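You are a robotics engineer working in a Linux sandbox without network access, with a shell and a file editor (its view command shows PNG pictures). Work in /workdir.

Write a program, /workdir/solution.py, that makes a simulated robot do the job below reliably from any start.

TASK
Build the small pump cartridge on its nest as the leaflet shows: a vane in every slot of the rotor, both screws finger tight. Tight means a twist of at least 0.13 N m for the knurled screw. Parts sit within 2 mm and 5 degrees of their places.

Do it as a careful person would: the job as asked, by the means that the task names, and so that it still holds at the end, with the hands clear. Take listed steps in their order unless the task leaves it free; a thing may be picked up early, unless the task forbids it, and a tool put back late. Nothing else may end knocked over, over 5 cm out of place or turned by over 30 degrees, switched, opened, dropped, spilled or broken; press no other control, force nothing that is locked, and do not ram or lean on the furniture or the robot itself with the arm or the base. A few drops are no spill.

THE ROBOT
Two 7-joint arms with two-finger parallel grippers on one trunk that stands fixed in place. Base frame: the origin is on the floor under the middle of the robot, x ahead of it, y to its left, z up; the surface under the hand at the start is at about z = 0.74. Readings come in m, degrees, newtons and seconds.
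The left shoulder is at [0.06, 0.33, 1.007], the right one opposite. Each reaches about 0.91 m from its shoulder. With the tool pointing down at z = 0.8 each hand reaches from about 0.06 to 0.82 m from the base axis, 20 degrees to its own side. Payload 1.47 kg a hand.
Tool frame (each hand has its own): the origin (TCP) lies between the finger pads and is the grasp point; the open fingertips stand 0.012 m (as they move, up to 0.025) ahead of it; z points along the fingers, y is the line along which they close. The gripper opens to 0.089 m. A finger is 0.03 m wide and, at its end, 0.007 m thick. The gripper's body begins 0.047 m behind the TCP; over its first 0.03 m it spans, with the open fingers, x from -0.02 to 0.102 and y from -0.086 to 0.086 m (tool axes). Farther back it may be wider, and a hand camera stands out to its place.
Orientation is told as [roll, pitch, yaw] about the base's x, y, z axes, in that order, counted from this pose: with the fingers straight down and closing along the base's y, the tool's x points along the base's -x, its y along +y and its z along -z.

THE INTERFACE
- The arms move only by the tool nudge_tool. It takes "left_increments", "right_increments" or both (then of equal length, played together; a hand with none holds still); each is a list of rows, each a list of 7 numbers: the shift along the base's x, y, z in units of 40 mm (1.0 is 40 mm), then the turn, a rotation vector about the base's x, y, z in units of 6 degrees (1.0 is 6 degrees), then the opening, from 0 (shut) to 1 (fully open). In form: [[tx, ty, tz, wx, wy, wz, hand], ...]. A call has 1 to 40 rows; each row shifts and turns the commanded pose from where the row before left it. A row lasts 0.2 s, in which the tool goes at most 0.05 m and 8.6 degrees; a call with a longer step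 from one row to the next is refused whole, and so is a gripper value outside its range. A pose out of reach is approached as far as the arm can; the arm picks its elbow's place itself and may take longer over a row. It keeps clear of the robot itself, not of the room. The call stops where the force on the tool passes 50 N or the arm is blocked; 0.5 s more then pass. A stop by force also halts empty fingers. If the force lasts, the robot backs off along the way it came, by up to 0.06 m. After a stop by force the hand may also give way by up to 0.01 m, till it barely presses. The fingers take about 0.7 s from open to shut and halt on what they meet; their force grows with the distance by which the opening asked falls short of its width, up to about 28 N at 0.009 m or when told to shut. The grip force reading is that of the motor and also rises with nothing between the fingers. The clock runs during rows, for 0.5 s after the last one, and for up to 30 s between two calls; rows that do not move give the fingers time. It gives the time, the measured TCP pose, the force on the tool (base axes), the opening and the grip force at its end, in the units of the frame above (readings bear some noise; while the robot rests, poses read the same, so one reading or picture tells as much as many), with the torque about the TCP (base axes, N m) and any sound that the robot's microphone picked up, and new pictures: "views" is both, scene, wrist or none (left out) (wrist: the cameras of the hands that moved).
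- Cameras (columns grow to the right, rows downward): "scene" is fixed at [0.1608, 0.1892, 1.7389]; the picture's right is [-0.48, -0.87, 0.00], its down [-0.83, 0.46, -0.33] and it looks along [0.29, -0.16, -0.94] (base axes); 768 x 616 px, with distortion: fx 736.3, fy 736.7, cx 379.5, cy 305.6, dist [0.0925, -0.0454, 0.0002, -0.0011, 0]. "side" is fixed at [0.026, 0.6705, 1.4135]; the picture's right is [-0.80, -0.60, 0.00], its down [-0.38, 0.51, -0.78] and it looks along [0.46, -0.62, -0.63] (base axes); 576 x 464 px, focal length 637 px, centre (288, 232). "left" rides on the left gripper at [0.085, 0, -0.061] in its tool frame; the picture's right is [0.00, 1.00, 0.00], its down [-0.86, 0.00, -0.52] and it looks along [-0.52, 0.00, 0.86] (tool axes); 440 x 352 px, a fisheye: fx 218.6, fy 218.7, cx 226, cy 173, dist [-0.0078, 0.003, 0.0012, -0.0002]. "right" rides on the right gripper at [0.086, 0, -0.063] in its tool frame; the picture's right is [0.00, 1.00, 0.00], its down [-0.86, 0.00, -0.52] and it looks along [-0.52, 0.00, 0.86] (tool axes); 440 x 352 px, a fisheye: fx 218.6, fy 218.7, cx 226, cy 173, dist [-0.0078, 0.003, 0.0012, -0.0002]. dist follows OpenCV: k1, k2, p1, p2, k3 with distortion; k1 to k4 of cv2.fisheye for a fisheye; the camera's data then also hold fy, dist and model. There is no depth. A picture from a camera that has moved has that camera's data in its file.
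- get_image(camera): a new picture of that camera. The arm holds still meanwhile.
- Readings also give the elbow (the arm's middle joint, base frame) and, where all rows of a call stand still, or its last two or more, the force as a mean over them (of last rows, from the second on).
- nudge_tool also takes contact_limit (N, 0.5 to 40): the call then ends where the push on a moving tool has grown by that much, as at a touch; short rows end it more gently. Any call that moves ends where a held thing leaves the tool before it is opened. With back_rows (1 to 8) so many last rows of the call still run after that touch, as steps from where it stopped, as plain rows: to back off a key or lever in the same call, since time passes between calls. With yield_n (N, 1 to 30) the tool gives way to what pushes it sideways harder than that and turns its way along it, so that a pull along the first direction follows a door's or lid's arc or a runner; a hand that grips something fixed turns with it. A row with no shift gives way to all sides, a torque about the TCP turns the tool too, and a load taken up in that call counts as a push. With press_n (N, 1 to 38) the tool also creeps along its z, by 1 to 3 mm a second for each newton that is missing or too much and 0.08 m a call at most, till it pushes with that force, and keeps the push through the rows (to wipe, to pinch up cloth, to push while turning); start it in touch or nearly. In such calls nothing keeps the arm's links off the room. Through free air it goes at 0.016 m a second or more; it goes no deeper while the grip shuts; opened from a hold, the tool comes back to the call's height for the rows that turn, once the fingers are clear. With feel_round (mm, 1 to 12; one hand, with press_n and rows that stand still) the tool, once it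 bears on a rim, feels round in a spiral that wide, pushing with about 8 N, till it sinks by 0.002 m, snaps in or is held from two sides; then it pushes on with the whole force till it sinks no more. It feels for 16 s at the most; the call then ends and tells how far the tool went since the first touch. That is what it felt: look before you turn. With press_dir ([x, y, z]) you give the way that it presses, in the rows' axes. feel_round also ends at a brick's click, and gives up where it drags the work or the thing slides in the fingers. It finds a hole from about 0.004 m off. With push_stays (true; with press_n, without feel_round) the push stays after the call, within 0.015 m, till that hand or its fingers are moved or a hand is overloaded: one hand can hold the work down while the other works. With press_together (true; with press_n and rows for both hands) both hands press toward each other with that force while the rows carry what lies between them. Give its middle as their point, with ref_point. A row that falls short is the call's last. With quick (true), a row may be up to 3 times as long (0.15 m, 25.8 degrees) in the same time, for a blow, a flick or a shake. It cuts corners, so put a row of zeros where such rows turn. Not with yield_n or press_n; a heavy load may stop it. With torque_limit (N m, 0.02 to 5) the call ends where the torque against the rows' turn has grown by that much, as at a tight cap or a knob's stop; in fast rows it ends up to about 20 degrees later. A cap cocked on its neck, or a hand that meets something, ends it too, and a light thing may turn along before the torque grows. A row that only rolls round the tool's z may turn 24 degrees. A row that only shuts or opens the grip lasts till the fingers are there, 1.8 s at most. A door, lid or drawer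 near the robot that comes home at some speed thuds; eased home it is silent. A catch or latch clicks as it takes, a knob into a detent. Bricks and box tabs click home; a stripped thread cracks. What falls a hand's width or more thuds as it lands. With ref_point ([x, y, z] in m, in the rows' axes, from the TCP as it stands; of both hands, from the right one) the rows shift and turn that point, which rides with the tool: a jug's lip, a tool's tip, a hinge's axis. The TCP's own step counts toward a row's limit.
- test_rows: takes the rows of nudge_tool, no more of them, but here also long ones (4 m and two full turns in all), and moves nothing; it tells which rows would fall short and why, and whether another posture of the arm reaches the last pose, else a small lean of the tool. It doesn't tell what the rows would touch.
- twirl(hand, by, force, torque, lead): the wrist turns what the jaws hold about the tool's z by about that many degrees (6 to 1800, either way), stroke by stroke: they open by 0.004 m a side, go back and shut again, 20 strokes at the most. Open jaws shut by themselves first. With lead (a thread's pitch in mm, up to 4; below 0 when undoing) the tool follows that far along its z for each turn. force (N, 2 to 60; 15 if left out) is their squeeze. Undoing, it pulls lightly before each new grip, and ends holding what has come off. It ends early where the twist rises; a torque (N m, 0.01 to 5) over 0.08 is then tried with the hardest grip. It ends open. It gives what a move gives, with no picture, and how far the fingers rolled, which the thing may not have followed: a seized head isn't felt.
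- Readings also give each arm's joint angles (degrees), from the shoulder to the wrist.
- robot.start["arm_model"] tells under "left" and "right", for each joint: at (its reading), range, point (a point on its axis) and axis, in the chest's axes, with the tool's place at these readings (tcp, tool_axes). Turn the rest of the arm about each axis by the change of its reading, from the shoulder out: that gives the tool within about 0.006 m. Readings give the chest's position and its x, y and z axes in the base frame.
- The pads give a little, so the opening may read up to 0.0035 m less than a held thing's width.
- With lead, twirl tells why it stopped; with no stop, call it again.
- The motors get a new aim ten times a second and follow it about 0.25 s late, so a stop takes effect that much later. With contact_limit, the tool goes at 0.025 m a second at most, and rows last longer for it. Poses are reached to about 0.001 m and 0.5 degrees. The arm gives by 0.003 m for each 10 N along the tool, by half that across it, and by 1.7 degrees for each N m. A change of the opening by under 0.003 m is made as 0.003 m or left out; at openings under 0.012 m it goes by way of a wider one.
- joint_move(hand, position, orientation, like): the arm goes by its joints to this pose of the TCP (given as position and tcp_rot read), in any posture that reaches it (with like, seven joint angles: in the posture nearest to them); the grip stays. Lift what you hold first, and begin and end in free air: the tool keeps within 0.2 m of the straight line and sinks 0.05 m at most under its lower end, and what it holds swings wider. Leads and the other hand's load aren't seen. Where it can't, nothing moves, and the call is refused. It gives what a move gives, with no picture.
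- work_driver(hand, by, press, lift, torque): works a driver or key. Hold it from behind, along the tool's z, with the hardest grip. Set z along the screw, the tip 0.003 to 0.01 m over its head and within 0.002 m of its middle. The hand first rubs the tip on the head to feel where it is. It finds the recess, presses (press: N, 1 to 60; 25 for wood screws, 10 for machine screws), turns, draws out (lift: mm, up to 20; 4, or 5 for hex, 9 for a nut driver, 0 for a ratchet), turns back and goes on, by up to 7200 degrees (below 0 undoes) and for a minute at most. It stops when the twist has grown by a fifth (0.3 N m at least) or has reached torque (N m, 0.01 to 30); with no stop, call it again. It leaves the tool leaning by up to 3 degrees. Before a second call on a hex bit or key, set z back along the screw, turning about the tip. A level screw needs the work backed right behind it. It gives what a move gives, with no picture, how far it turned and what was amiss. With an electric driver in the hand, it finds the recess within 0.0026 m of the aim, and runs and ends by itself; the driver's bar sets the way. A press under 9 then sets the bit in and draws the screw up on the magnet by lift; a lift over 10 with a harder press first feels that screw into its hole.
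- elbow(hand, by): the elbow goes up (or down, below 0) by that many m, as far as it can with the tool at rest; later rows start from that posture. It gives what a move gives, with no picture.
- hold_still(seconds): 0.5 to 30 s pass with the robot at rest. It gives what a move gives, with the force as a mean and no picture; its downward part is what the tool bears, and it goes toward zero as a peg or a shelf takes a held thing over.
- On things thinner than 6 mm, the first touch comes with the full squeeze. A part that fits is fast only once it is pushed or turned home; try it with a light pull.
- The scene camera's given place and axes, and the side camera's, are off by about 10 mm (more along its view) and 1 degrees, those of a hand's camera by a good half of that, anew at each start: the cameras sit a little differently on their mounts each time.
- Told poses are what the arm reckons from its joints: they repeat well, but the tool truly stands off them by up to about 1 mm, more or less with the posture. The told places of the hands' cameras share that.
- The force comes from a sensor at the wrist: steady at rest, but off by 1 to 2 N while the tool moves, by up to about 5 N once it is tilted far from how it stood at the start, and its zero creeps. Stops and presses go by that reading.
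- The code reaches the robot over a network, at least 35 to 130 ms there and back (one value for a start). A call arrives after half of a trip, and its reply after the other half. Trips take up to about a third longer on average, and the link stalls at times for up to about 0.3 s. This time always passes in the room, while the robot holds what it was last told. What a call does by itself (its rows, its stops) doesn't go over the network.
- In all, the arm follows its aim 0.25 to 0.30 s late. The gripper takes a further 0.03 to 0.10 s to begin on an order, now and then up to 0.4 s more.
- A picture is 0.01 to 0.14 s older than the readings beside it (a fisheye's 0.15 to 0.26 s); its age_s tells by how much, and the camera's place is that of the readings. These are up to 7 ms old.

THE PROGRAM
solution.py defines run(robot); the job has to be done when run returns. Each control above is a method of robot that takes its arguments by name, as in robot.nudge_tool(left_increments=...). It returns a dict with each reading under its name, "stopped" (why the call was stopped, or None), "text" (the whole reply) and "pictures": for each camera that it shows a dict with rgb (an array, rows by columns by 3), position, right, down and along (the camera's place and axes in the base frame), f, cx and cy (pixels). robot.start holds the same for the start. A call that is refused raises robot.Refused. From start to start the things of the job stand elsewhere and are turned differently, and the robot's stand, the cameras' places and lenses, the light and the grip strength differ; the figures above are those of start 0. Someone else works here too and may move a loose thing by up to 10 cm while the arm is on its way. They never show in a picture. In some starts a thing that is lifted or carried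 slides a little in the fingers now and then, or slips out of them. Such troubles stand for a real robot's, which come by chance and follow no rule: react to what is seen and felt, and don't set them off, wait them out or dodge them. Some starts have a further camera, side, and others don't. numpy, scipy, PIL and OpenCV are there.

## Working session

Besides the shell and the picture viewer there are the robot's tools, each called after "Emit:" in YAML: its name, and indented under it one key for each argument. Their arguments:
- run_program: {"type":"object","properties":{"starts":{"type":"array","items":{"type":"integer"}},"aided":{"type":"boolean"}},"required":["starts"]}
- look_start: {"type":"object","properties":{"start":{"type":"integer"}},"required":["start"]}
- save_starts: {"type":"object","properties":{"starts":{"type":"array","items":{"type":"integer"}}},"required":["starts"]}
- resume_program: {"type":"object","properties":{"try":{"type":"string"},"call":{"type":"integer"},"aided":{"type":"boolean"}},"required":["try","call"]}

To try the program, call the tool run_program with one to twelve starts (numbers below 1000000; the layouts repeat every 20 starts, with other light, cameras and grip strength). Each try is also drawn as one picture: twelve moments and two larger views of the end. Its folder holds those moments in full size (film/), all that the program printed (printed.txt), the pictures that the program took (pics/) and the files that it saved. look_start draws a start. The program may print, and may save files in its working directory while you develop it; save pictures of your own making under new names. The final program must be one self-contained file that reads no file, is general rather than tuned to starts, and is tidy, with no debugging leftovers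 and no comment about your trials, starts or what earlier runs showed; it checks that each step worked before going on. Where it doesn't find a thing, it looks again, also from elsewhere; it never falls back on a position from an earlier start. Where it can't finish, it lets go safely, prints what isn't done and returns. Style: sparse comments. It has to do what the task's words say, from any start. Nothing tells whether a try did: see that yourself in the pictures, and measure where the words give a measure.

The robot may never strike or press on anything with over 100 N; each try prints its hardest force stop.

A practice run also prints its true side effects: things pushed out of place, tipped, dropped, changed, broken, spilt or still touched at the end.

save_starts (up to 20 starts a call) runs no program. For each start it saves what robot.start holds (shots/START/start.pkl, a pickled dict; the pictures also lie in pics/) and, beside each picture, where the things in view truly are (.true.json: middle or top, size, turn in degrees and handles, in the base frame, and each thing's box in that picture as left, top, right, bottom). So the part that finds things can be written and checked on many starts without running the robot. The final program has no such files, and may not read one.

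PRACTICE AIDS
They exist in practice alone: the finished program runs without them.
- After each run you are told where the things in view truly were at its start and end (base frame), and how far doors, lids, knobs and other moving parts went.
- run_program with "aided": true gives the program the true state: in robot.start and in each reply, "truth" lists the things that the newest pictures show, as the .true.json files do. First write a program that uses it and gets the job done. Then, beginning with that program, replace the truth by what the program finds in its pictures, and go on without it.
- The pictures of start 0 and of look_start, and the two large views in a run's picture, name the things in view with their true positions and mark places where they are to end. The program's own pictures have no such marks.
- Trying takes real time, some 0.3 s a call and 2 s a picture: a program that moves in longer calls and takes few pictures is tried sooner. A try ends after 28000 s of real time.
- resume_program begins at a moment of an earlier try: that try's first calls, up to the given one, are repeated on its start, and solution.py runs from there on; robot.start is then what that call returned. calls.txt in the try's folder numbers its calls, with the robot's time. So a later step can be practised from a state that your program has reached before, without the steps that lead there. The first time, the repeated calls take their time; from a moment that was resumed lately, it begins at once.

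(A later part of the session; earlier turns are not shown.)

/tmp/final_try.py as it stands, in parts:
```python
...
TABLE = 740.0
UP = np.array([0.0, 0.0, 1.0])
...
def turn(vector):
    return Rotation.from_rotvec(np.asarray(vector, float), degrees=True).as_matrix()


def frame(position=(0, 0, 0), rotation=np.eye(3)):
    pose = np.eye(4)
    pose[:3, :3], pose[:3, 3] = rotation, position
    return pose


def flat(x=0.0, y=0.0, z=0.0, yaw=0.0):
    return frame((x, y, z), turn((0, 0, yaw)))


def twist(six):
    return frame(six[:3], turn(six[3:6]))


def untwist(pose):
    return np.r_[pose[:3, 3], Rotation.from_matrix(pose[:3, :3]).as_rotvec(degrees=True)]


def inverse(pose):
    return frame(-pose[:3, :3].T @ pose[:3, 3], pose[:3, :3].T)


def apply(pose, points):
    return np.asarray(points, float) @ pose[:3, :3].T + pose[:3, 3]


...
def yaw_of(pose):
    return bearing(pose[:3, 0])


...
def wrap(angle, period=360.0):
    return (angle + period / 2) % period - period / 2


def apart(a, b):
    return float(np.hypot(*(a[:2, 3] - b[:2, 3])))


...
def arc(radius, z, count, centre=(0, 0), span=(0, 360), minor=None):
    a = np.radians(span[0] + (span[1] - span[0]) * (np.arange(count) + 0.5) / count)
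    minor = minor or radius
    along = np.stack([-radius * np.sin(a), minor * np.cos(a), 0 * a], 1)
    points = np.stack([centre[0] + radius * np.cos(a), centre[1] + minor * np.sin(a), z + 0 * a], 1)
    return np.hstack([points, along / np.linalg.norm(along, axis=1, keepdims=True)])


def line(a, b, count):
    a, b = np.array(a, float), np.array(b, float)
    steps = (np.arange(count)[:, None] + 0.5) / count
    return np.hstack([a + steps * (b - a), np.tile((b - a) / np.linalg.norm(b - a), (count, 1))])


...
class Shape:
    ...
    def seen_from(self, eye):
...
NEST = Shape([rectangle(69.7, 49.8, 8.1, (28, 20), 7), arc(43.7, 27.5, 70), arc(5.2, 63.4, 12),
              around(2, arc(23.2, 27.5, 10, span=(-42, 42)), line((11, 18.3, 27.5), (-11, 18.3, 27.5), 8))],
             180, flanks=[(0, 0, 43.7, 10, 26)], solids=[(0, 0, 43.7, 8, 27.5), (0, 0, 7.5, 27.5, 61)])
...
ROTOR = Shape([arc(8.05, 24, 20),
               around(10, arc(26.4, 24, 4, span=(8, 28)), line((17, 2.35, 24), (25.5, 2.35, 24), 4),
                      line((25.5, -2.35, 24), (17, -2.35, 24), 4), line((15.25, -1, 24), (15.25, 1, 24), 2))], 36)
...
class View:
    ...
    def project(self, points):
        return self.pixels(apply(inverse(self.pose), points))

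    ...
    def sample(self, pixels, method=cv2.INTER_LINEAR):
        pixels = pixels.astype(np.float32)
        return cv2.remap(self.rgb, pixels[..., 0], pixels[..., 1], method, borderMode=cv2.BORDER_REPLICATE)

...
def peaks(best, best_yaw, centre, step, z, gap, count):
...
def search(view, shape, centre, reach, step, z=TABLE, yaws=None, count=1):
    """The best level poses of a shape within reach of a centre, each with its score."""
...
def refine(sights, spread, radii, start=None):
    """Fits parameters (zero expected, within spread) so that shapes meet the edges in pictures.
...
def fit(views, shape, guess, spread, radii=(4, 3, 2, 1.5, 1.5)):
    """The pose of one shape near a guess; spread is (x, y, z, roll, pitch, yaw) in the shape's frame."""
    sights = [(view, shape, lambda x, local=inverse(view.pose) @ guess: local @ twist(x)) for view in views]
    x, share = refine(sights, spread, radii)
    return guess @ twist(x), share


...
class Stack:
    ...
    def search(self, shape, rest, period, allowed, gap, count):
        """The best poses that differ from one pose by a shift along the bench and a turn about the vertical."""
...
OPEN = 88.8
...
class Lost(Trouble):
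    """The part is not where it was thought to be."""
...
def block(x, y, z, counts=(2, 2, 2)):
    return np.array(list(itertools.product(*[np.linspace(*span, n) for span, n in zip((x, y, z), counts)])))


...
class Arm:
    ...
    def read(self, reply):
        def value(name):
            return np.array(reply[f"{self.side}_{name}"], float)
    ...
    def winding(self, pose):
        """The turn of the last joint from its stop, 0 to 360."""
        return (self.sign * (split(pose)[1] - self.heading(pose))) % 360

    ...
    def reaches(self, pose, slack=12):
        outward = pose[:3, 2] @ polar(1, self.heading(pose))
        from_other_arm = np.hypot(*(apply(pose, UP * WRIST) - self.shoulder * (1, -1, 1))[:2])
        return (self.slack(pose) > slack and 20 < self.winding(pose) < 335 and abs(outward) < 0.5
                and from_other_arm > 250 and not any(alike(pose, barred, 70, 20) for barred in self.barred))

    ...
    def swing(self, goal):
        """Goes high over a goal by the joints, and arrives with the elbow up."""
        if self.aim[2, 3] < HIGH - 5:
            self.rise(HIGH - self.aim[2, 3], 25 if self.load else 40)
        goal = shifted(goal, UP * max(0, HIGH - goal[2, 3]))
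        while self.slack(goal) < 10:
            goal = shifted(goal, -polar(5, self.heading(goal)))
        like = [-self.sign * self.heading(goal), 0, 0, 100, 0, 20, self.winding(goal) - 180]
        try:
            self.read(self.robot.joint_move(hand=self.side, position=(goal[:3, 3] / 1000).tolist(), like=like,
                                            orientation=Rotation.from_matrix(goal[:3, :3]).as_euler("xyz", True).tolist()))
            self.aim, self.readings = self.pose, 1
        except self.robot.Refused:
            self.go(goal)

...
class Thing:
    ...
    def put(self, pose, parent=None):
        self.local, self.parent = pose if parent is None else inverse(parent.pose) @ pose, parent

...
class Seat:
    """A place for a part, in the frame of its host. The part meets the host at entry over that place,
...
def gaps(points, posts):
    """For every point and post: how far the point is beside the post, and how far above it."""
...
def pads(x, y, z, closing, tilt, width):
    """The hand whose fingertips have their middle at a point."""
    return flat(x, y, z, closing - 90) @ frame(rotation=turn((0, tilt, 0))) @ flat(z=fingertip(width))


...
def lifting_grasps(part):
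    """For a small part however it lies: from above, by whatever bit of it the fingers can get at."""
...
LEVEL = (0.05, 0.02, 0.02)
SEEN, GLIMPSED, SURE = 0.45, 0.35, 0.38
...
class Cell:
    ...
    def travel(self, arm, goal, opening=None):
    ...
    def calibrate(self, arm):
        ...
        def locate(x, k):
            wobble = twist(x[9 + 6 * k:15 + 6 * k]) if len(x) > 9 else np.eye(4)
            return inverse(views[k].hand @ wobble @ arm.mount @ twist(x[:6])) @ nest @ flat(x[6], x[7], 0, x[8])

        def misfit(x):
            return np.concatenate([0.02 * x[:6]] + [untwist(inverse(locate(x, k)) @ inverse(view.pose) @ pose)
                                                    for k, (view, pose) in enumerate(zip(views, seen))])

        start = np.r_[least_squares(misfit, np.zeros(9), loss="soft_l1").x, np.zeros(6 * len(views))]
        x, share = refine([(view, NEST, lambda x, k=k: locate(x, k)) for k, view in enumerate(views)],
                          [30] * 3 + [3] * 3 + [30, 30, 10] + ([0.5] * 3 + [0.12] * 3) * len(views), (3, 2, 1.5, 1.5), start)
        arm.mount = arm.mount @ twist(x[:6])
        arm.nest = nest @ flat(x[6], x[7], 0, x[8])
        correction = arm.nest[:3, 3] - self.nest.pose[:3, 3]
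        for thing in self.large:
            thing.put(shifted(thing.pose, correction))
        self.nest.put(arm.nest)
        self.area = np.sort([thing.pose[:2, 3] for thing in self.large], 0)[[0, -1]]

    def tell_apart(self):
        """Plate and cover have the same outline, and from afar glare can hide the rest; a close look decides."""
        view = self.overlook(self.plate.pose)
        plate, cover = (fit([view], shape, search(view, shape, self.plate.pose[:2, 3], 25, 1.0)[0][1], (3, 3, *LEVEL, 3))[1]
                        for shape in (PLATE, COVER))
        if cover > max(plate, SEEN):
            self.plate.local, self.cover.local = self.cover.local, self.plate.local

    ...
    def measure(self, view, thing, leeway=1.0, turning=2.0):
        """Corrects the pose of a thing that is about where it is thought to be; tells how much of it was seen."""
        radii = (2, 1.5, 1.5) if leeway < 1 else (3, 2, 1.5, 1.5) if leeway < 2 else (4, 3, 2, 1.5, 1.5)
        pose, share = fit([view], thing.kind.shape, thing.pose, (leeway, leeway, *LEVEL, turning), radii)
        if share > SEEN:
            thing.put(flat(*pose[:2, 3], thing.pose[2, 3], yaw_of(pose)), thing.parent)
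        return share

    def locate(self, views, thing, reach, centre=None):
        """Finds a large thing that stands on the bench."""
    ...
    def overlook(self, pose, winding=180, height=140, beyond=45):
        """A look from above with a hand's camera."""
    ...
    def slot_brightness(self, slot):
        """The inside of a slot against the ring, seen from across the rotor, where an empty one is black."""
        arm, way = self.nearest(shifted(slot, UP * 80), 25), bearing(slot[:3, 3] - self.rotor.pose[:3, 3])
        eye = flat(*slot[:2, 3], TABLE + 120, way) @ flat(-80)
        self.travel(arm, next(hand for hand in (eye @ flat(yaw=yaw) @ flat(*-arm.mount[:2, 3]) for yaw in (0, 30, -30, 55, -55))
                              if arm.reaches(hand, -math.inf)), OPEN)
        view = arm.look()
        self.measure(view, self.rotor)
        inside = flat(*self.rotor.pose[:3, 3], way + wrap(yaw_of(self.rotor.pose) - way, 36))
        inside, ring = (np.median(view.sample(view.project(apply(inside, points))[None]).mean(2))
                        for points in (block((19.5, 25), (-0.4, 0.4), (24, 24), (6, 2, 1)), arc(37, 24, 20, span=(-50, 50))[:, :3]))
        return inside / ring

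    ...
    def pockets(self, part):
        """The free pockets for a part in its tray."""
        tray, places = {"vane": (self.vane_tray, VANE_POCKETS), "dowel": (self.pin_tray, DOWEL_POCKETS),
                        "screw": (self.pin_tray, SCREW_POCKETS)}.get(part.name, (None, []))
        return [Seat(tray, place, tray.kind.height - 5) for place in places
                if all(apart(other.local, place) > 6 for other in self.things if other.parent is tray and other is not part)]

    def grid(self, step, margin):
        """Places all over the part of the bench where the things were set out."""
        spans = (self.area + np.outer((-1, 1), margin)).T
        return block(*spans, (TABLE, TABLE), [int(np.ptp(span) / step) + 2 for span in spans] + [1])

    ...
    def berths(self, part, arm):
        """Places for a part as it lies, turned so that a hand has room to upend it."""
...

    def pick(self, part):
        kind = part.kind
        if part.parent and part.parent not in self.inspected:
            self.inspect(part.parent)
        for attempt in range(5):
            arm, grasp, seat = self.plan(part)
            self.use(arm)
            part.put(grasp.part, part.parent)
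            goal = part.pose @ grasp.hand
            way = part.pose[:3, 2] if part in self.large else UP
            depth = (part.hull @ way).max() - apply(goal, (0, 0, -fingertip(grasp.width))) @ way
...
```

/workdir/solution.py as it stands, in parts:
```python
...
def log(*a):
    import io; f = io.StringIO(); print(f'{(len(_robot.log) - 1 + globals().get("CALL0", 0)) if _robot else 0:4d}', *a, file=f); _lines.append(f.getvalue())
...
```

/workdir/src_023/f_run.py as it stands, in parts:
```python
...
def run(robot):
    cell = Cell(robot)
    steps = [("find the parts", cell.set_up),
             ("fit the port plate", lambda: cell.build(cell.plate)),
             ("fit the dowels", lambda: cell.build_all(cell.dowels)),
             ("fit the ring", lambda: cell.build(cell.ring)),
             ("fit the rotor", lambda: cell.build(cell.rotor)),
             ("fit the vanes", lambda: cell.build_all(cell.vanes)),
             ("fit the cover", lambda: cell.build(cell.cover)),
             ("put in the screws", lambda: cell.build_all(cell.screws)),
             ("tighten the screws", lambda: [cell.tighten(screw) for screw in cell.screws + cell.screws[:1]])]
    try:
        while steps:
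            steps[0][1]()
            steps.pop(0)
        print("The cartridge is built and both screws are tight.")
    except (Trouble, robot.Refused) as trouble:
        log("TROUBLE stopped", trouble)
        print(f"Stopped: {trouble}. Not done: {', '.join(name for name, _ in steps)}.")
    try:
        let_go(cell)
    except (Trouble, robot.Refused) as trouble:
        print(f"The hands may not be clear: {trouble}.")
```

```bash
cd /workdir && cp -r src src_024 && awk '{ if (length($0)>120) print FILENAME": "FNR": "length($0)": "$0 }' src/*.py | grep -v -E ": +log"
```

```text
src/a_shapes.py: 125: 121:     return np.hstack([line((x, y, foot), (x, y, top), count), np.tile([np.sign(x), 0, 0, 0, np.sign(y), 0], (count, 1))])
src/b_vision.py: 266: 121:         edges = np.vstack([shape.seen_from(apply(inverse(rest), polar(300, a) + UP * (TABLE + 700))) for a in (45, 225)])
src/b_vision.py: 284: 121:         return [pose @ rest for score, pose in peaks(best, best_yaw, self.centre, self.step, 0, gap, count) if score > 0]
src/c_arm.py: 81: 123:         self.pose = frame(1000 * value("position"), Rotation.from_euler("xyz", value("tcp_rot"), degrees=True).as_matrix())
src/c_arm.py: 122: 125:                 pose = frame(start + part * shift, turn(lean + part * (goal_lean - lean)) @ turn((0, 0, yaw + part * swing)))
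src/c_arm.py: 168: 123:                                             orientation=Rotation.from_matrix(goal[:3, :3]).as_euler("xyz", True).tolist()))
src/e_cell.py: 119: 122:         for winding, height, back, aside in ((180, 160, 30, 0), (270, 120, 0, 50), (330, 140, 0, -40), (225, 110, 0, -50),
src/e_cell.py: 150: 125:                           [30] * 3 + [3] * 3 + [30, 30, 10] + ([0.5] * 3 + [0.12] * 3) * len(views), (3, 2, 1.5, 1.5), start)
src/e_cell.py: 163: 124:         plate, cover = (fit([view], shape, search(view, shape, self.plate.pose[:2, 3], 25, 1.0)[0][1], (3, 3, *LEVEL, 3))[1]
src/e_cell.py: 197: 122:         fits = [fit(views, shape, guess, (3, 3, *LEVEL, 3)) for _, guess in guesses + [(0, thing.pose)] * (len(views) > 1)
src/e_cell.py: 235: 122:             return self.measure(view, part.parent, 3, 3) > SEEN and (self.measure(view, part, 0.7) > GLIMPSED or not wary)
src/e_cell.py: 247: 128:         self.travel(arm, next(hand for hand in (eye @ flat(yaw=yaw) @ flat(*-arm.mount[:2, 3]) for yaw in (0, 30, -30, 55, -55))
src/e_cell.py: 253: 132:                         for points in (block((19.5, 25), (-0.4, 0.4), (24, 24), (6, 2, 1)), arc(37, 24, 20, span=(-50, 50))[:, :3]))
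src/e_cell.py: 298: 125:                 if all(apart(other.local, place) > 6 for other in self.things if other.parent is tray and other is not part)]
src/e_cell.py: 345: 123:             yield lifting_grasps(part), [seat for arm in self.arms for seat in itertools.islice(self.berths(part, arm), 8)]
src/e_cell.py: 436: 122:         part.local, part.parent = twist(untwist(inverse(arm.pose) @ goal) * (1, 0, 1, 0, 1, 0)) @ inverse(grasp.hand), arm
src/e_cell.py: 531: 129:             self.rotor.put(middle @ flat(yaw=-wrap(yaw_of(self.rotor.local), 36)) @ inverse(middle) @ self.rotor.pose, self.nest)
src/e_cell.py: 567: 129:             part.put(search(view, ROTOR, seat[:2, 3], 1, 0.7, seat[2, 3], yaw_of(seat) + np.arange(-18, 18, 2))[0][1], self.nest)
src/e_cell.py: 694: 128:         shifts = [(min(gaps(hull + shift, walls)[0].min(), 35) - 0.05 * np.hypot(*(top + shift)[:2] - self.area.mean(0)), shift)
src/e_cell.py: 768: 124:         found = [(score - 0.04 * sum(np.linalg.norm(apply(pose, shape.middle) - at) < 3 for at in part.sighted), pose, seat)
src/e_cell.py: 790: 128:         self.travel(arm, min((pads(*self.rotor.pose[:3, 3] + polar(12, way) + UP * 40, way + side, 0, 0) for side in (90, -90)),
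src/e_cell.py: 805: 123:                 if score > 0.3 and len(doubts) < earlier + 3 and all(apart(pose @ middle, other) > 15 for other in doubts):
src/e_cell.py: 816: 127:         for centre in [last] + sorted((flat(*place) for place in self.grid(200, (0, 60))), key=lambda pose: apart(pose, last)):
```

```bash
cd /workdir && python3 - <<'E'
def sub(f, a, b):
    s = open(f).read()
    assert s.count(a) == 1, (f, a, s.count(a))
    open(f, 'w').write(s.replace(a, b))
A, B, C, D, E = ['src/' + n for n in ('a_shapes.py', 'b_vision.py', 'c_arm.py', 'd_things.py', 'e_cell.py')]
sub(A, '''    return np.hstack([line((x, y, foot), (x, y, top), count), np.tile([np.sign(x), 0, 0, 0, np.sign(y), 0], (count, 1))])''',
'''    normals = [np.sign(x), 0, 0, 0, np.sign(y), 0]
    return np.hstack([line((x, y, foot), (x, y, top), count), np.tile(normals, (count, 1))])''')
sub(B, '''        edges = np.vstack([shape.seen_from(apply(inverse(rest), polar(300, a) + UP * (TABLE + 700))) for a in (45, 225)])
        edges = np.unique(edges, axis=0)
''', '''        eyes = apply(inverse(rest), [polar(300, angle) + UP * (TABLE + 700) for angle in (45, 225)])
        edges = np.unique(np.vstack([shape.seen_from(eye) for eye in eyes]), axis=0)
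''')
sub(B, '''        return [pose @ rest for score, pose in peaks(best, best_yaw, self.centre, self.step, 0, gap, count) if score > 0]''',
'''        found = peaks(best, best_yaw, self.centre, self.step, 0, gap, count)
        return [pose @ rest for score, pose in found if score > 0]''')
sub(C, '''        self.pose = frame(1000 * value("position"), Rotation.from_euler("xyz", value("tcp_rot"), degrees=True).as_matrix())''',
'''        rotation = Rotation.from_euler("xyz", value("tcp_rot"), degrees=True)
        self.pose = frame(1000 * value("position"), rotation.as_matrix())''')
sub(C, '''                pose = frame(start + part * shift, turn(lean + part * (goal_lean - lean)) @ turn((0, 0, yaw + part * swing)))''',
'''                rotation = turn(lean + part * (goal_lean - lean)) @ turn((0, 0, yaw + part * swing))
                pose = frame(start + part * shift, rotation)''')
sub(C, '''        try:
            self.read(self.robot.joint_move(hand=self.side, position=(goal[:3, 3] / 1000).tolist(), like=like,
                                            orientation=Rotation.from_matrix(goal[:3, :3]).as_euler("xyz", True).tolist()))''',
'''        angles = Rotation.from_matrix(goal[:3, :3]).as_euler("xyz", degrees=True)
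        try:
            self.read(self.robot.joint_move(hand=self.side, position=(goal[:3, 3] / 1000).tolist(),
                                            orientation=angles.tolist(), like=like))''')
sub(E, '''        for winding, height, back, aside in ((180, 160, 30, 0), (270, 120, 0, 50), (330, 140, 0, -40), (225, 110, 0, -50),
                                             (130, 110, 10, 50), (80, 120, 60, 0), (35, 130, 0, 0)):''',
'''        for winding, height, back, aside in ((180, 160, 30, 0), (270, 120, 0, 50), (330, 140, 0, -40),
                                             (225, 110, 0, -50), (130, 110, 10, 50), (80, 120, 60, 0), (35, 130, 0, 0)):''')
sub(E, '''        x, share = refine([(view, NEST, lambda x, k=k: locate(x, k)) for k, view in enumerate(views)],
                          [30] * 3 + [3] * 3 + [30, 30, 10] + ([0.5] * 3 + [0.12] * 3) * len(views), (3, 2, 1.5, 1.5), start)
''', '''        spread = [30] * 3 + [3] * 3 + [30, 30, 10] + ([0.5] * 3 + [0.12] * 3) * len(views)
        x, share = refine([(view, NEST, lambda x, k=k: locate(x, k)) for k, view in enumerate(views)],
                          spread, (3, 2, 1.5, 1.5), start)
        if share < SEEN:
            raise Lost(f"the {arm.side} camera's looks at the nest do not agree")
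''')
sub(E, '''        view = self.overlook(self.plate.pose)
        plate, cover = (fit([view], shape, search(view, shape, self.plate.pose[:2, 3], 25, 1.0)[0][1], (3, 3, *LEVEL, 3))[1]
''', '''        view, place = self.overlook(self.plate.pose), self.plate.pose[:2, 3]
        plate, cover = (fit([view], shape, search(view, shape, place, 25, 1.0)[0][1], (3, 3, *LEVEL, 3))[1]
''')
sub(E, '''        fits = [fit(views, shape, guess, (3, 3, *LEVEL, 3)) for _, guess in guesses + [(0, thing.pose)] * (len(views) > 1)
''', '''        if len(views) > 1:
            guesses.append((0, thing.pose))
        fits = [fit(views, shape, guess, (3, 3, *LEVEL, 3)) for _, guess in guesses
''')
sub(E, '''            return self.measure(view, part.parent, 3, 3) > SEEN and (self.measure(view, part, 0.7) > GLIMPSED or not wary)
''', '''            return (self.measure(view, part.parent, 3, 3) > SEEN
                    and (self.measure(view, part, 0.7) > GLIMPSED or not wary))
''')
sub(E, '''        self.travel(arm, next(hand for hand in (eye @ flat(yaw=yaw) @ flat(*-arm.mount[:2, 3]) for yaw in (0, 30, -30, 55, -55))
                              if arm.reaches(hand, -math.inf)), OPEN)
''', '''        hands = [eye @ flat(yaw=yaw) @ flat(*-arm.mount[:2, 3]) for yaw in (0, 30, -30, 55, -55)]
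        self.travel(arm, max(hands, key=lambda hand: arm.reaches(hand, -math.inf)), OPEN)
''')
sub(E, '''        inside = flat(*self.rotor.pose[:3, 3], way + wrap(yaw_of(self.rotor.pose) - way, 36))
        inside, ring = (np.median(view.sample(view.project(apply(inside, points))[None]).mean(2))
                        for points in (block((19.5, 25), (-0.4, 0.4), (24, 24), (6, 2, 1)), arc(37, 24, 20, span=(-50, 50))[:, :3]))
''', '''        pose = flat(*self.rotor.pose[:3, 3], way + wrap(yaw_of(self.rotor.pose) - way, 36))
        patches = block((19.5, 25), (-0.4, 0.4), (24, 24), (6, 2, 1)), arc(37, 24, 20, span=(-50, 50))[:, :3]
        inside, ring = (np.median(view.sample(view.project(apply(pose, patch))[None]).mean(2)) for patch in patches)
''')
sub(E, '''        return [Seat(tray, place, tray.kind.height - 5) for place in places
                if all(apart(other.local, place) > 6 for other in self.things if other.parent is tray and other is not part)]
''', '''        others = [other.local for other in self.things if other.parent is tray and other is not part]
        return [Seat(tray, place, tray.kind.height - 5) for place in places
                if all(apart(other, place) > 6 for other in others)]
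''')
sub(E, '''            yield lifting_grasps(part), [seat for arm in self.arms for seat in itertools.islice(self.berths(part, arm), 8)]
''', '''            yield lifting_grasps(part), [seat for arm in self.arms
                                         for seat in itertools.islice(self.berths(part, arm), 8)]
''')
sub(E, '''        part.local, part.parent = twist(untwist(inverse(arm.pose) @ goal) * (1, 0, 1, 0, 1, 0)) @ inverse(grasp.hand), arm
''', '''        off_centre = twist(untwist(inverse(arm.pose) @ goal) * (1, 0, 1, 0, 1, 0))
        part.local, part.parent = off_centre @ inverse(grasp.hand), arm
''')
sub(E, '''    def pick(self, part):
        kind = part.kind
''', '''    def pick(self, part):
''')
sub(E, '''            self.rotor.put(middle @ flat(yaw=-wrap(yaw_of(self.rotor.local), 36)) @ inverse(middle) @ self.rotor.pose, self.nest)
''', '''            correction = middle @ flat(yaw=-wrap(yaw_of(self.rotor.local), 36)) @ inverse(middle)
            self.rotor.put(correction @ self.rotor.pose, self.nest)
''')
sub(E, '''            part.put(search(view, ROTOR, seat[:2, 3], 1, 0.7, seat[2, 3], yaw_of(seat) + np.arange(-18, 18, 2))[0][1], self.nest)
''', '''            yaws = yaw_of(seat) + np.arange(-18, 18, 2)
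            part.put(search(view, ROTOR, seat[:2, 3], 1, 0.7, seat[2, 3], yaws)[0][1], self.nest)
''')
sub(E, '''        shifts = [(min(gaps(hull + shift, walls)[0].min(), 35) - 0.05 * np.hypot(*(top + shift)[:2] - self.area.mean(0)), shift)
                  for shift in (polar(length, way) for length in (20, 40, 60) for way in range(0, 360, 10))
''', '''        def worth(shift):
            return min(gaps(hull + shift, walls)[0].min(), 35) - 0.05 * np.hypot(*(top + shift)[:2] - self.area.mean(0))

        shifts = [(worth(shift), shift)
                  for shift in (polar(length, way) for length in (20, 40, 60) for way in range(0, 360, 10))
''')
sub(E, '''        found = [(score - 0.04 * sum(np.linalg.norm(apply(pose, shape.middle) - at) < 3 for at in part.sighted), pose, seat)
                 for score, pose, seat in found]
''', '''        found = [(score - 0.04 * sum(np.linalg.norm(apply(pose, shape.middle) - at) < 3 for at in part.sighted),
                  pose, seat) for score, pose, seat in found]
''')
sub(E, '''        self.travel(arm, min((pads(*self.rotor.pose[:3, 3] + polar(12, way) + UP * 40, way + side, 0, 0) for side in (90, -90)),
                             key=lambda hand: abs(arm.winding(hand) - 180)), 0.001)
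''', '''        hands = [pads(*self.rotor.pose[:3, 3] + polar(12, way) + UP * 40, way + side, 0, 0) for side in (90, -90)]
        self.travel(arm, min(hands, key=lambda hand: abs(arm.winding(hand) - 180)), 0.001)
''')
sub(E, '''                if score > 0.3 and len(doubts) < earlier + 3 and all(apart(pose @ middle, other) > 15 for other in doubts):
''', '''                if score > 0.3 and len(doubts) < earlier + 3 and all(apart(pose @ middle, at) > 15 for at in doubts):
''')
sub(E, '''        for centre in [last] + sorted((flat(*place) for place in self.grid(200, (0, 60))), key=lambda pose: apart(pose, last)):
''', '''        others = sorted((flat(*place) for place in self.grid(200, (0, 60))), key=lambda pose: apart(pose, last))
        for centre in [last] + others:
''')
E
grep -h "mount" runs/02[234]*/log.txt | sed -E 's/.*\] ([0-9.]+) \[.*/\1/' | sort -n | sed -n '1,4p;$p'; python3 dev/final.py /tmp/final_try.py;  awk '{ if (length($0)>120) c++ } END {print c, "over 120"}' /tmp/final_try.py
```

```text
0.77
0.77
0.77
0.79
0.88
1768 lines
 over 120
```

```bash
cd /workdir && python3 - <<'E'
f='src/f_run.py'
s=open(f).read()
s=s.replace('''    except (Trouble, robot.Refused) as trouble:
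        log("TROUBLE stopped", trouble)
''','''    except Exception as trouble:
        log("TROUBLE stopped", trouble, "" if isinstance(trouble, Trouble) else _tb.format_exc())
''')
s=s.replace('''    except (Trouble, robot.Refused) as trouble:
        print(f"The hands''','''    except Exception as trouble:
        print(f"The hands''')
open(f,'w').write(s)
E
python3 dev/final.py && cp solution.py dev/final_025.py && cp -r src src_025 && tail -42 solution.py
```

```text
1768 lines
            self.fitted.append(part)


# ---------------------------------------------------------------- the job

def let_go(cell):
    """Sets down what is still held, and takes the hands away."""
    arm = cell.active
    if arm and arm.load:
        part = arm.load
        arm.load = None
        _, place = next(cell.spots(part, arm), (None, None))
        if place is not None:
            cell.travel(arm, shifted(arm.aim, place + UP * 40 - part.pose[:3, 3]))
        arm.lower(arm.aim[2, 3] + TABLE - 3 - part.hull[:, 2].min(), 3, 4)
        arm.grip(arm.gape, 4)
    if arm:
        cell.park(arm)


def run(robot):
    cell = Cell(robot)
    steps = [("find the parts", cell.set_up),
             ("fit the port plate", lambda: cell.build(cell.plate)),
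             ("fit the dowels", lambda: cell.build_all(cell.dowels)),
             ("fit the ring", lambda: cell.build(cell.ring)),
             ("fit the rotor", lambda: cell.build(cell.rotor)),
             ("fit the vanes", lambda: cell.build_all(cell.vanes)),
             ("fit the cover", lambda: cell.build(cell.cover)),
             ("put in the screws", lambda: cell.build_all(cell.screws)),
             ("tighten the screws", lambda: [cell.tighten(screw) for screw in cell.screws + cell.screws[:1]])]
    try:
        while steps:
            steps[0][1]()
            steps.pop(0)
        print("The cartridge is built and both screws are tight.")
    except Exception as trouble:
        print(f"Stopped: {trouble}. Not done: {', '.join(name for name, _ in steps)}.")
    try:
        let_go(cell)
    except Exception as trouble:
        print(f"The hands may not be clear: {trouble}.")
```

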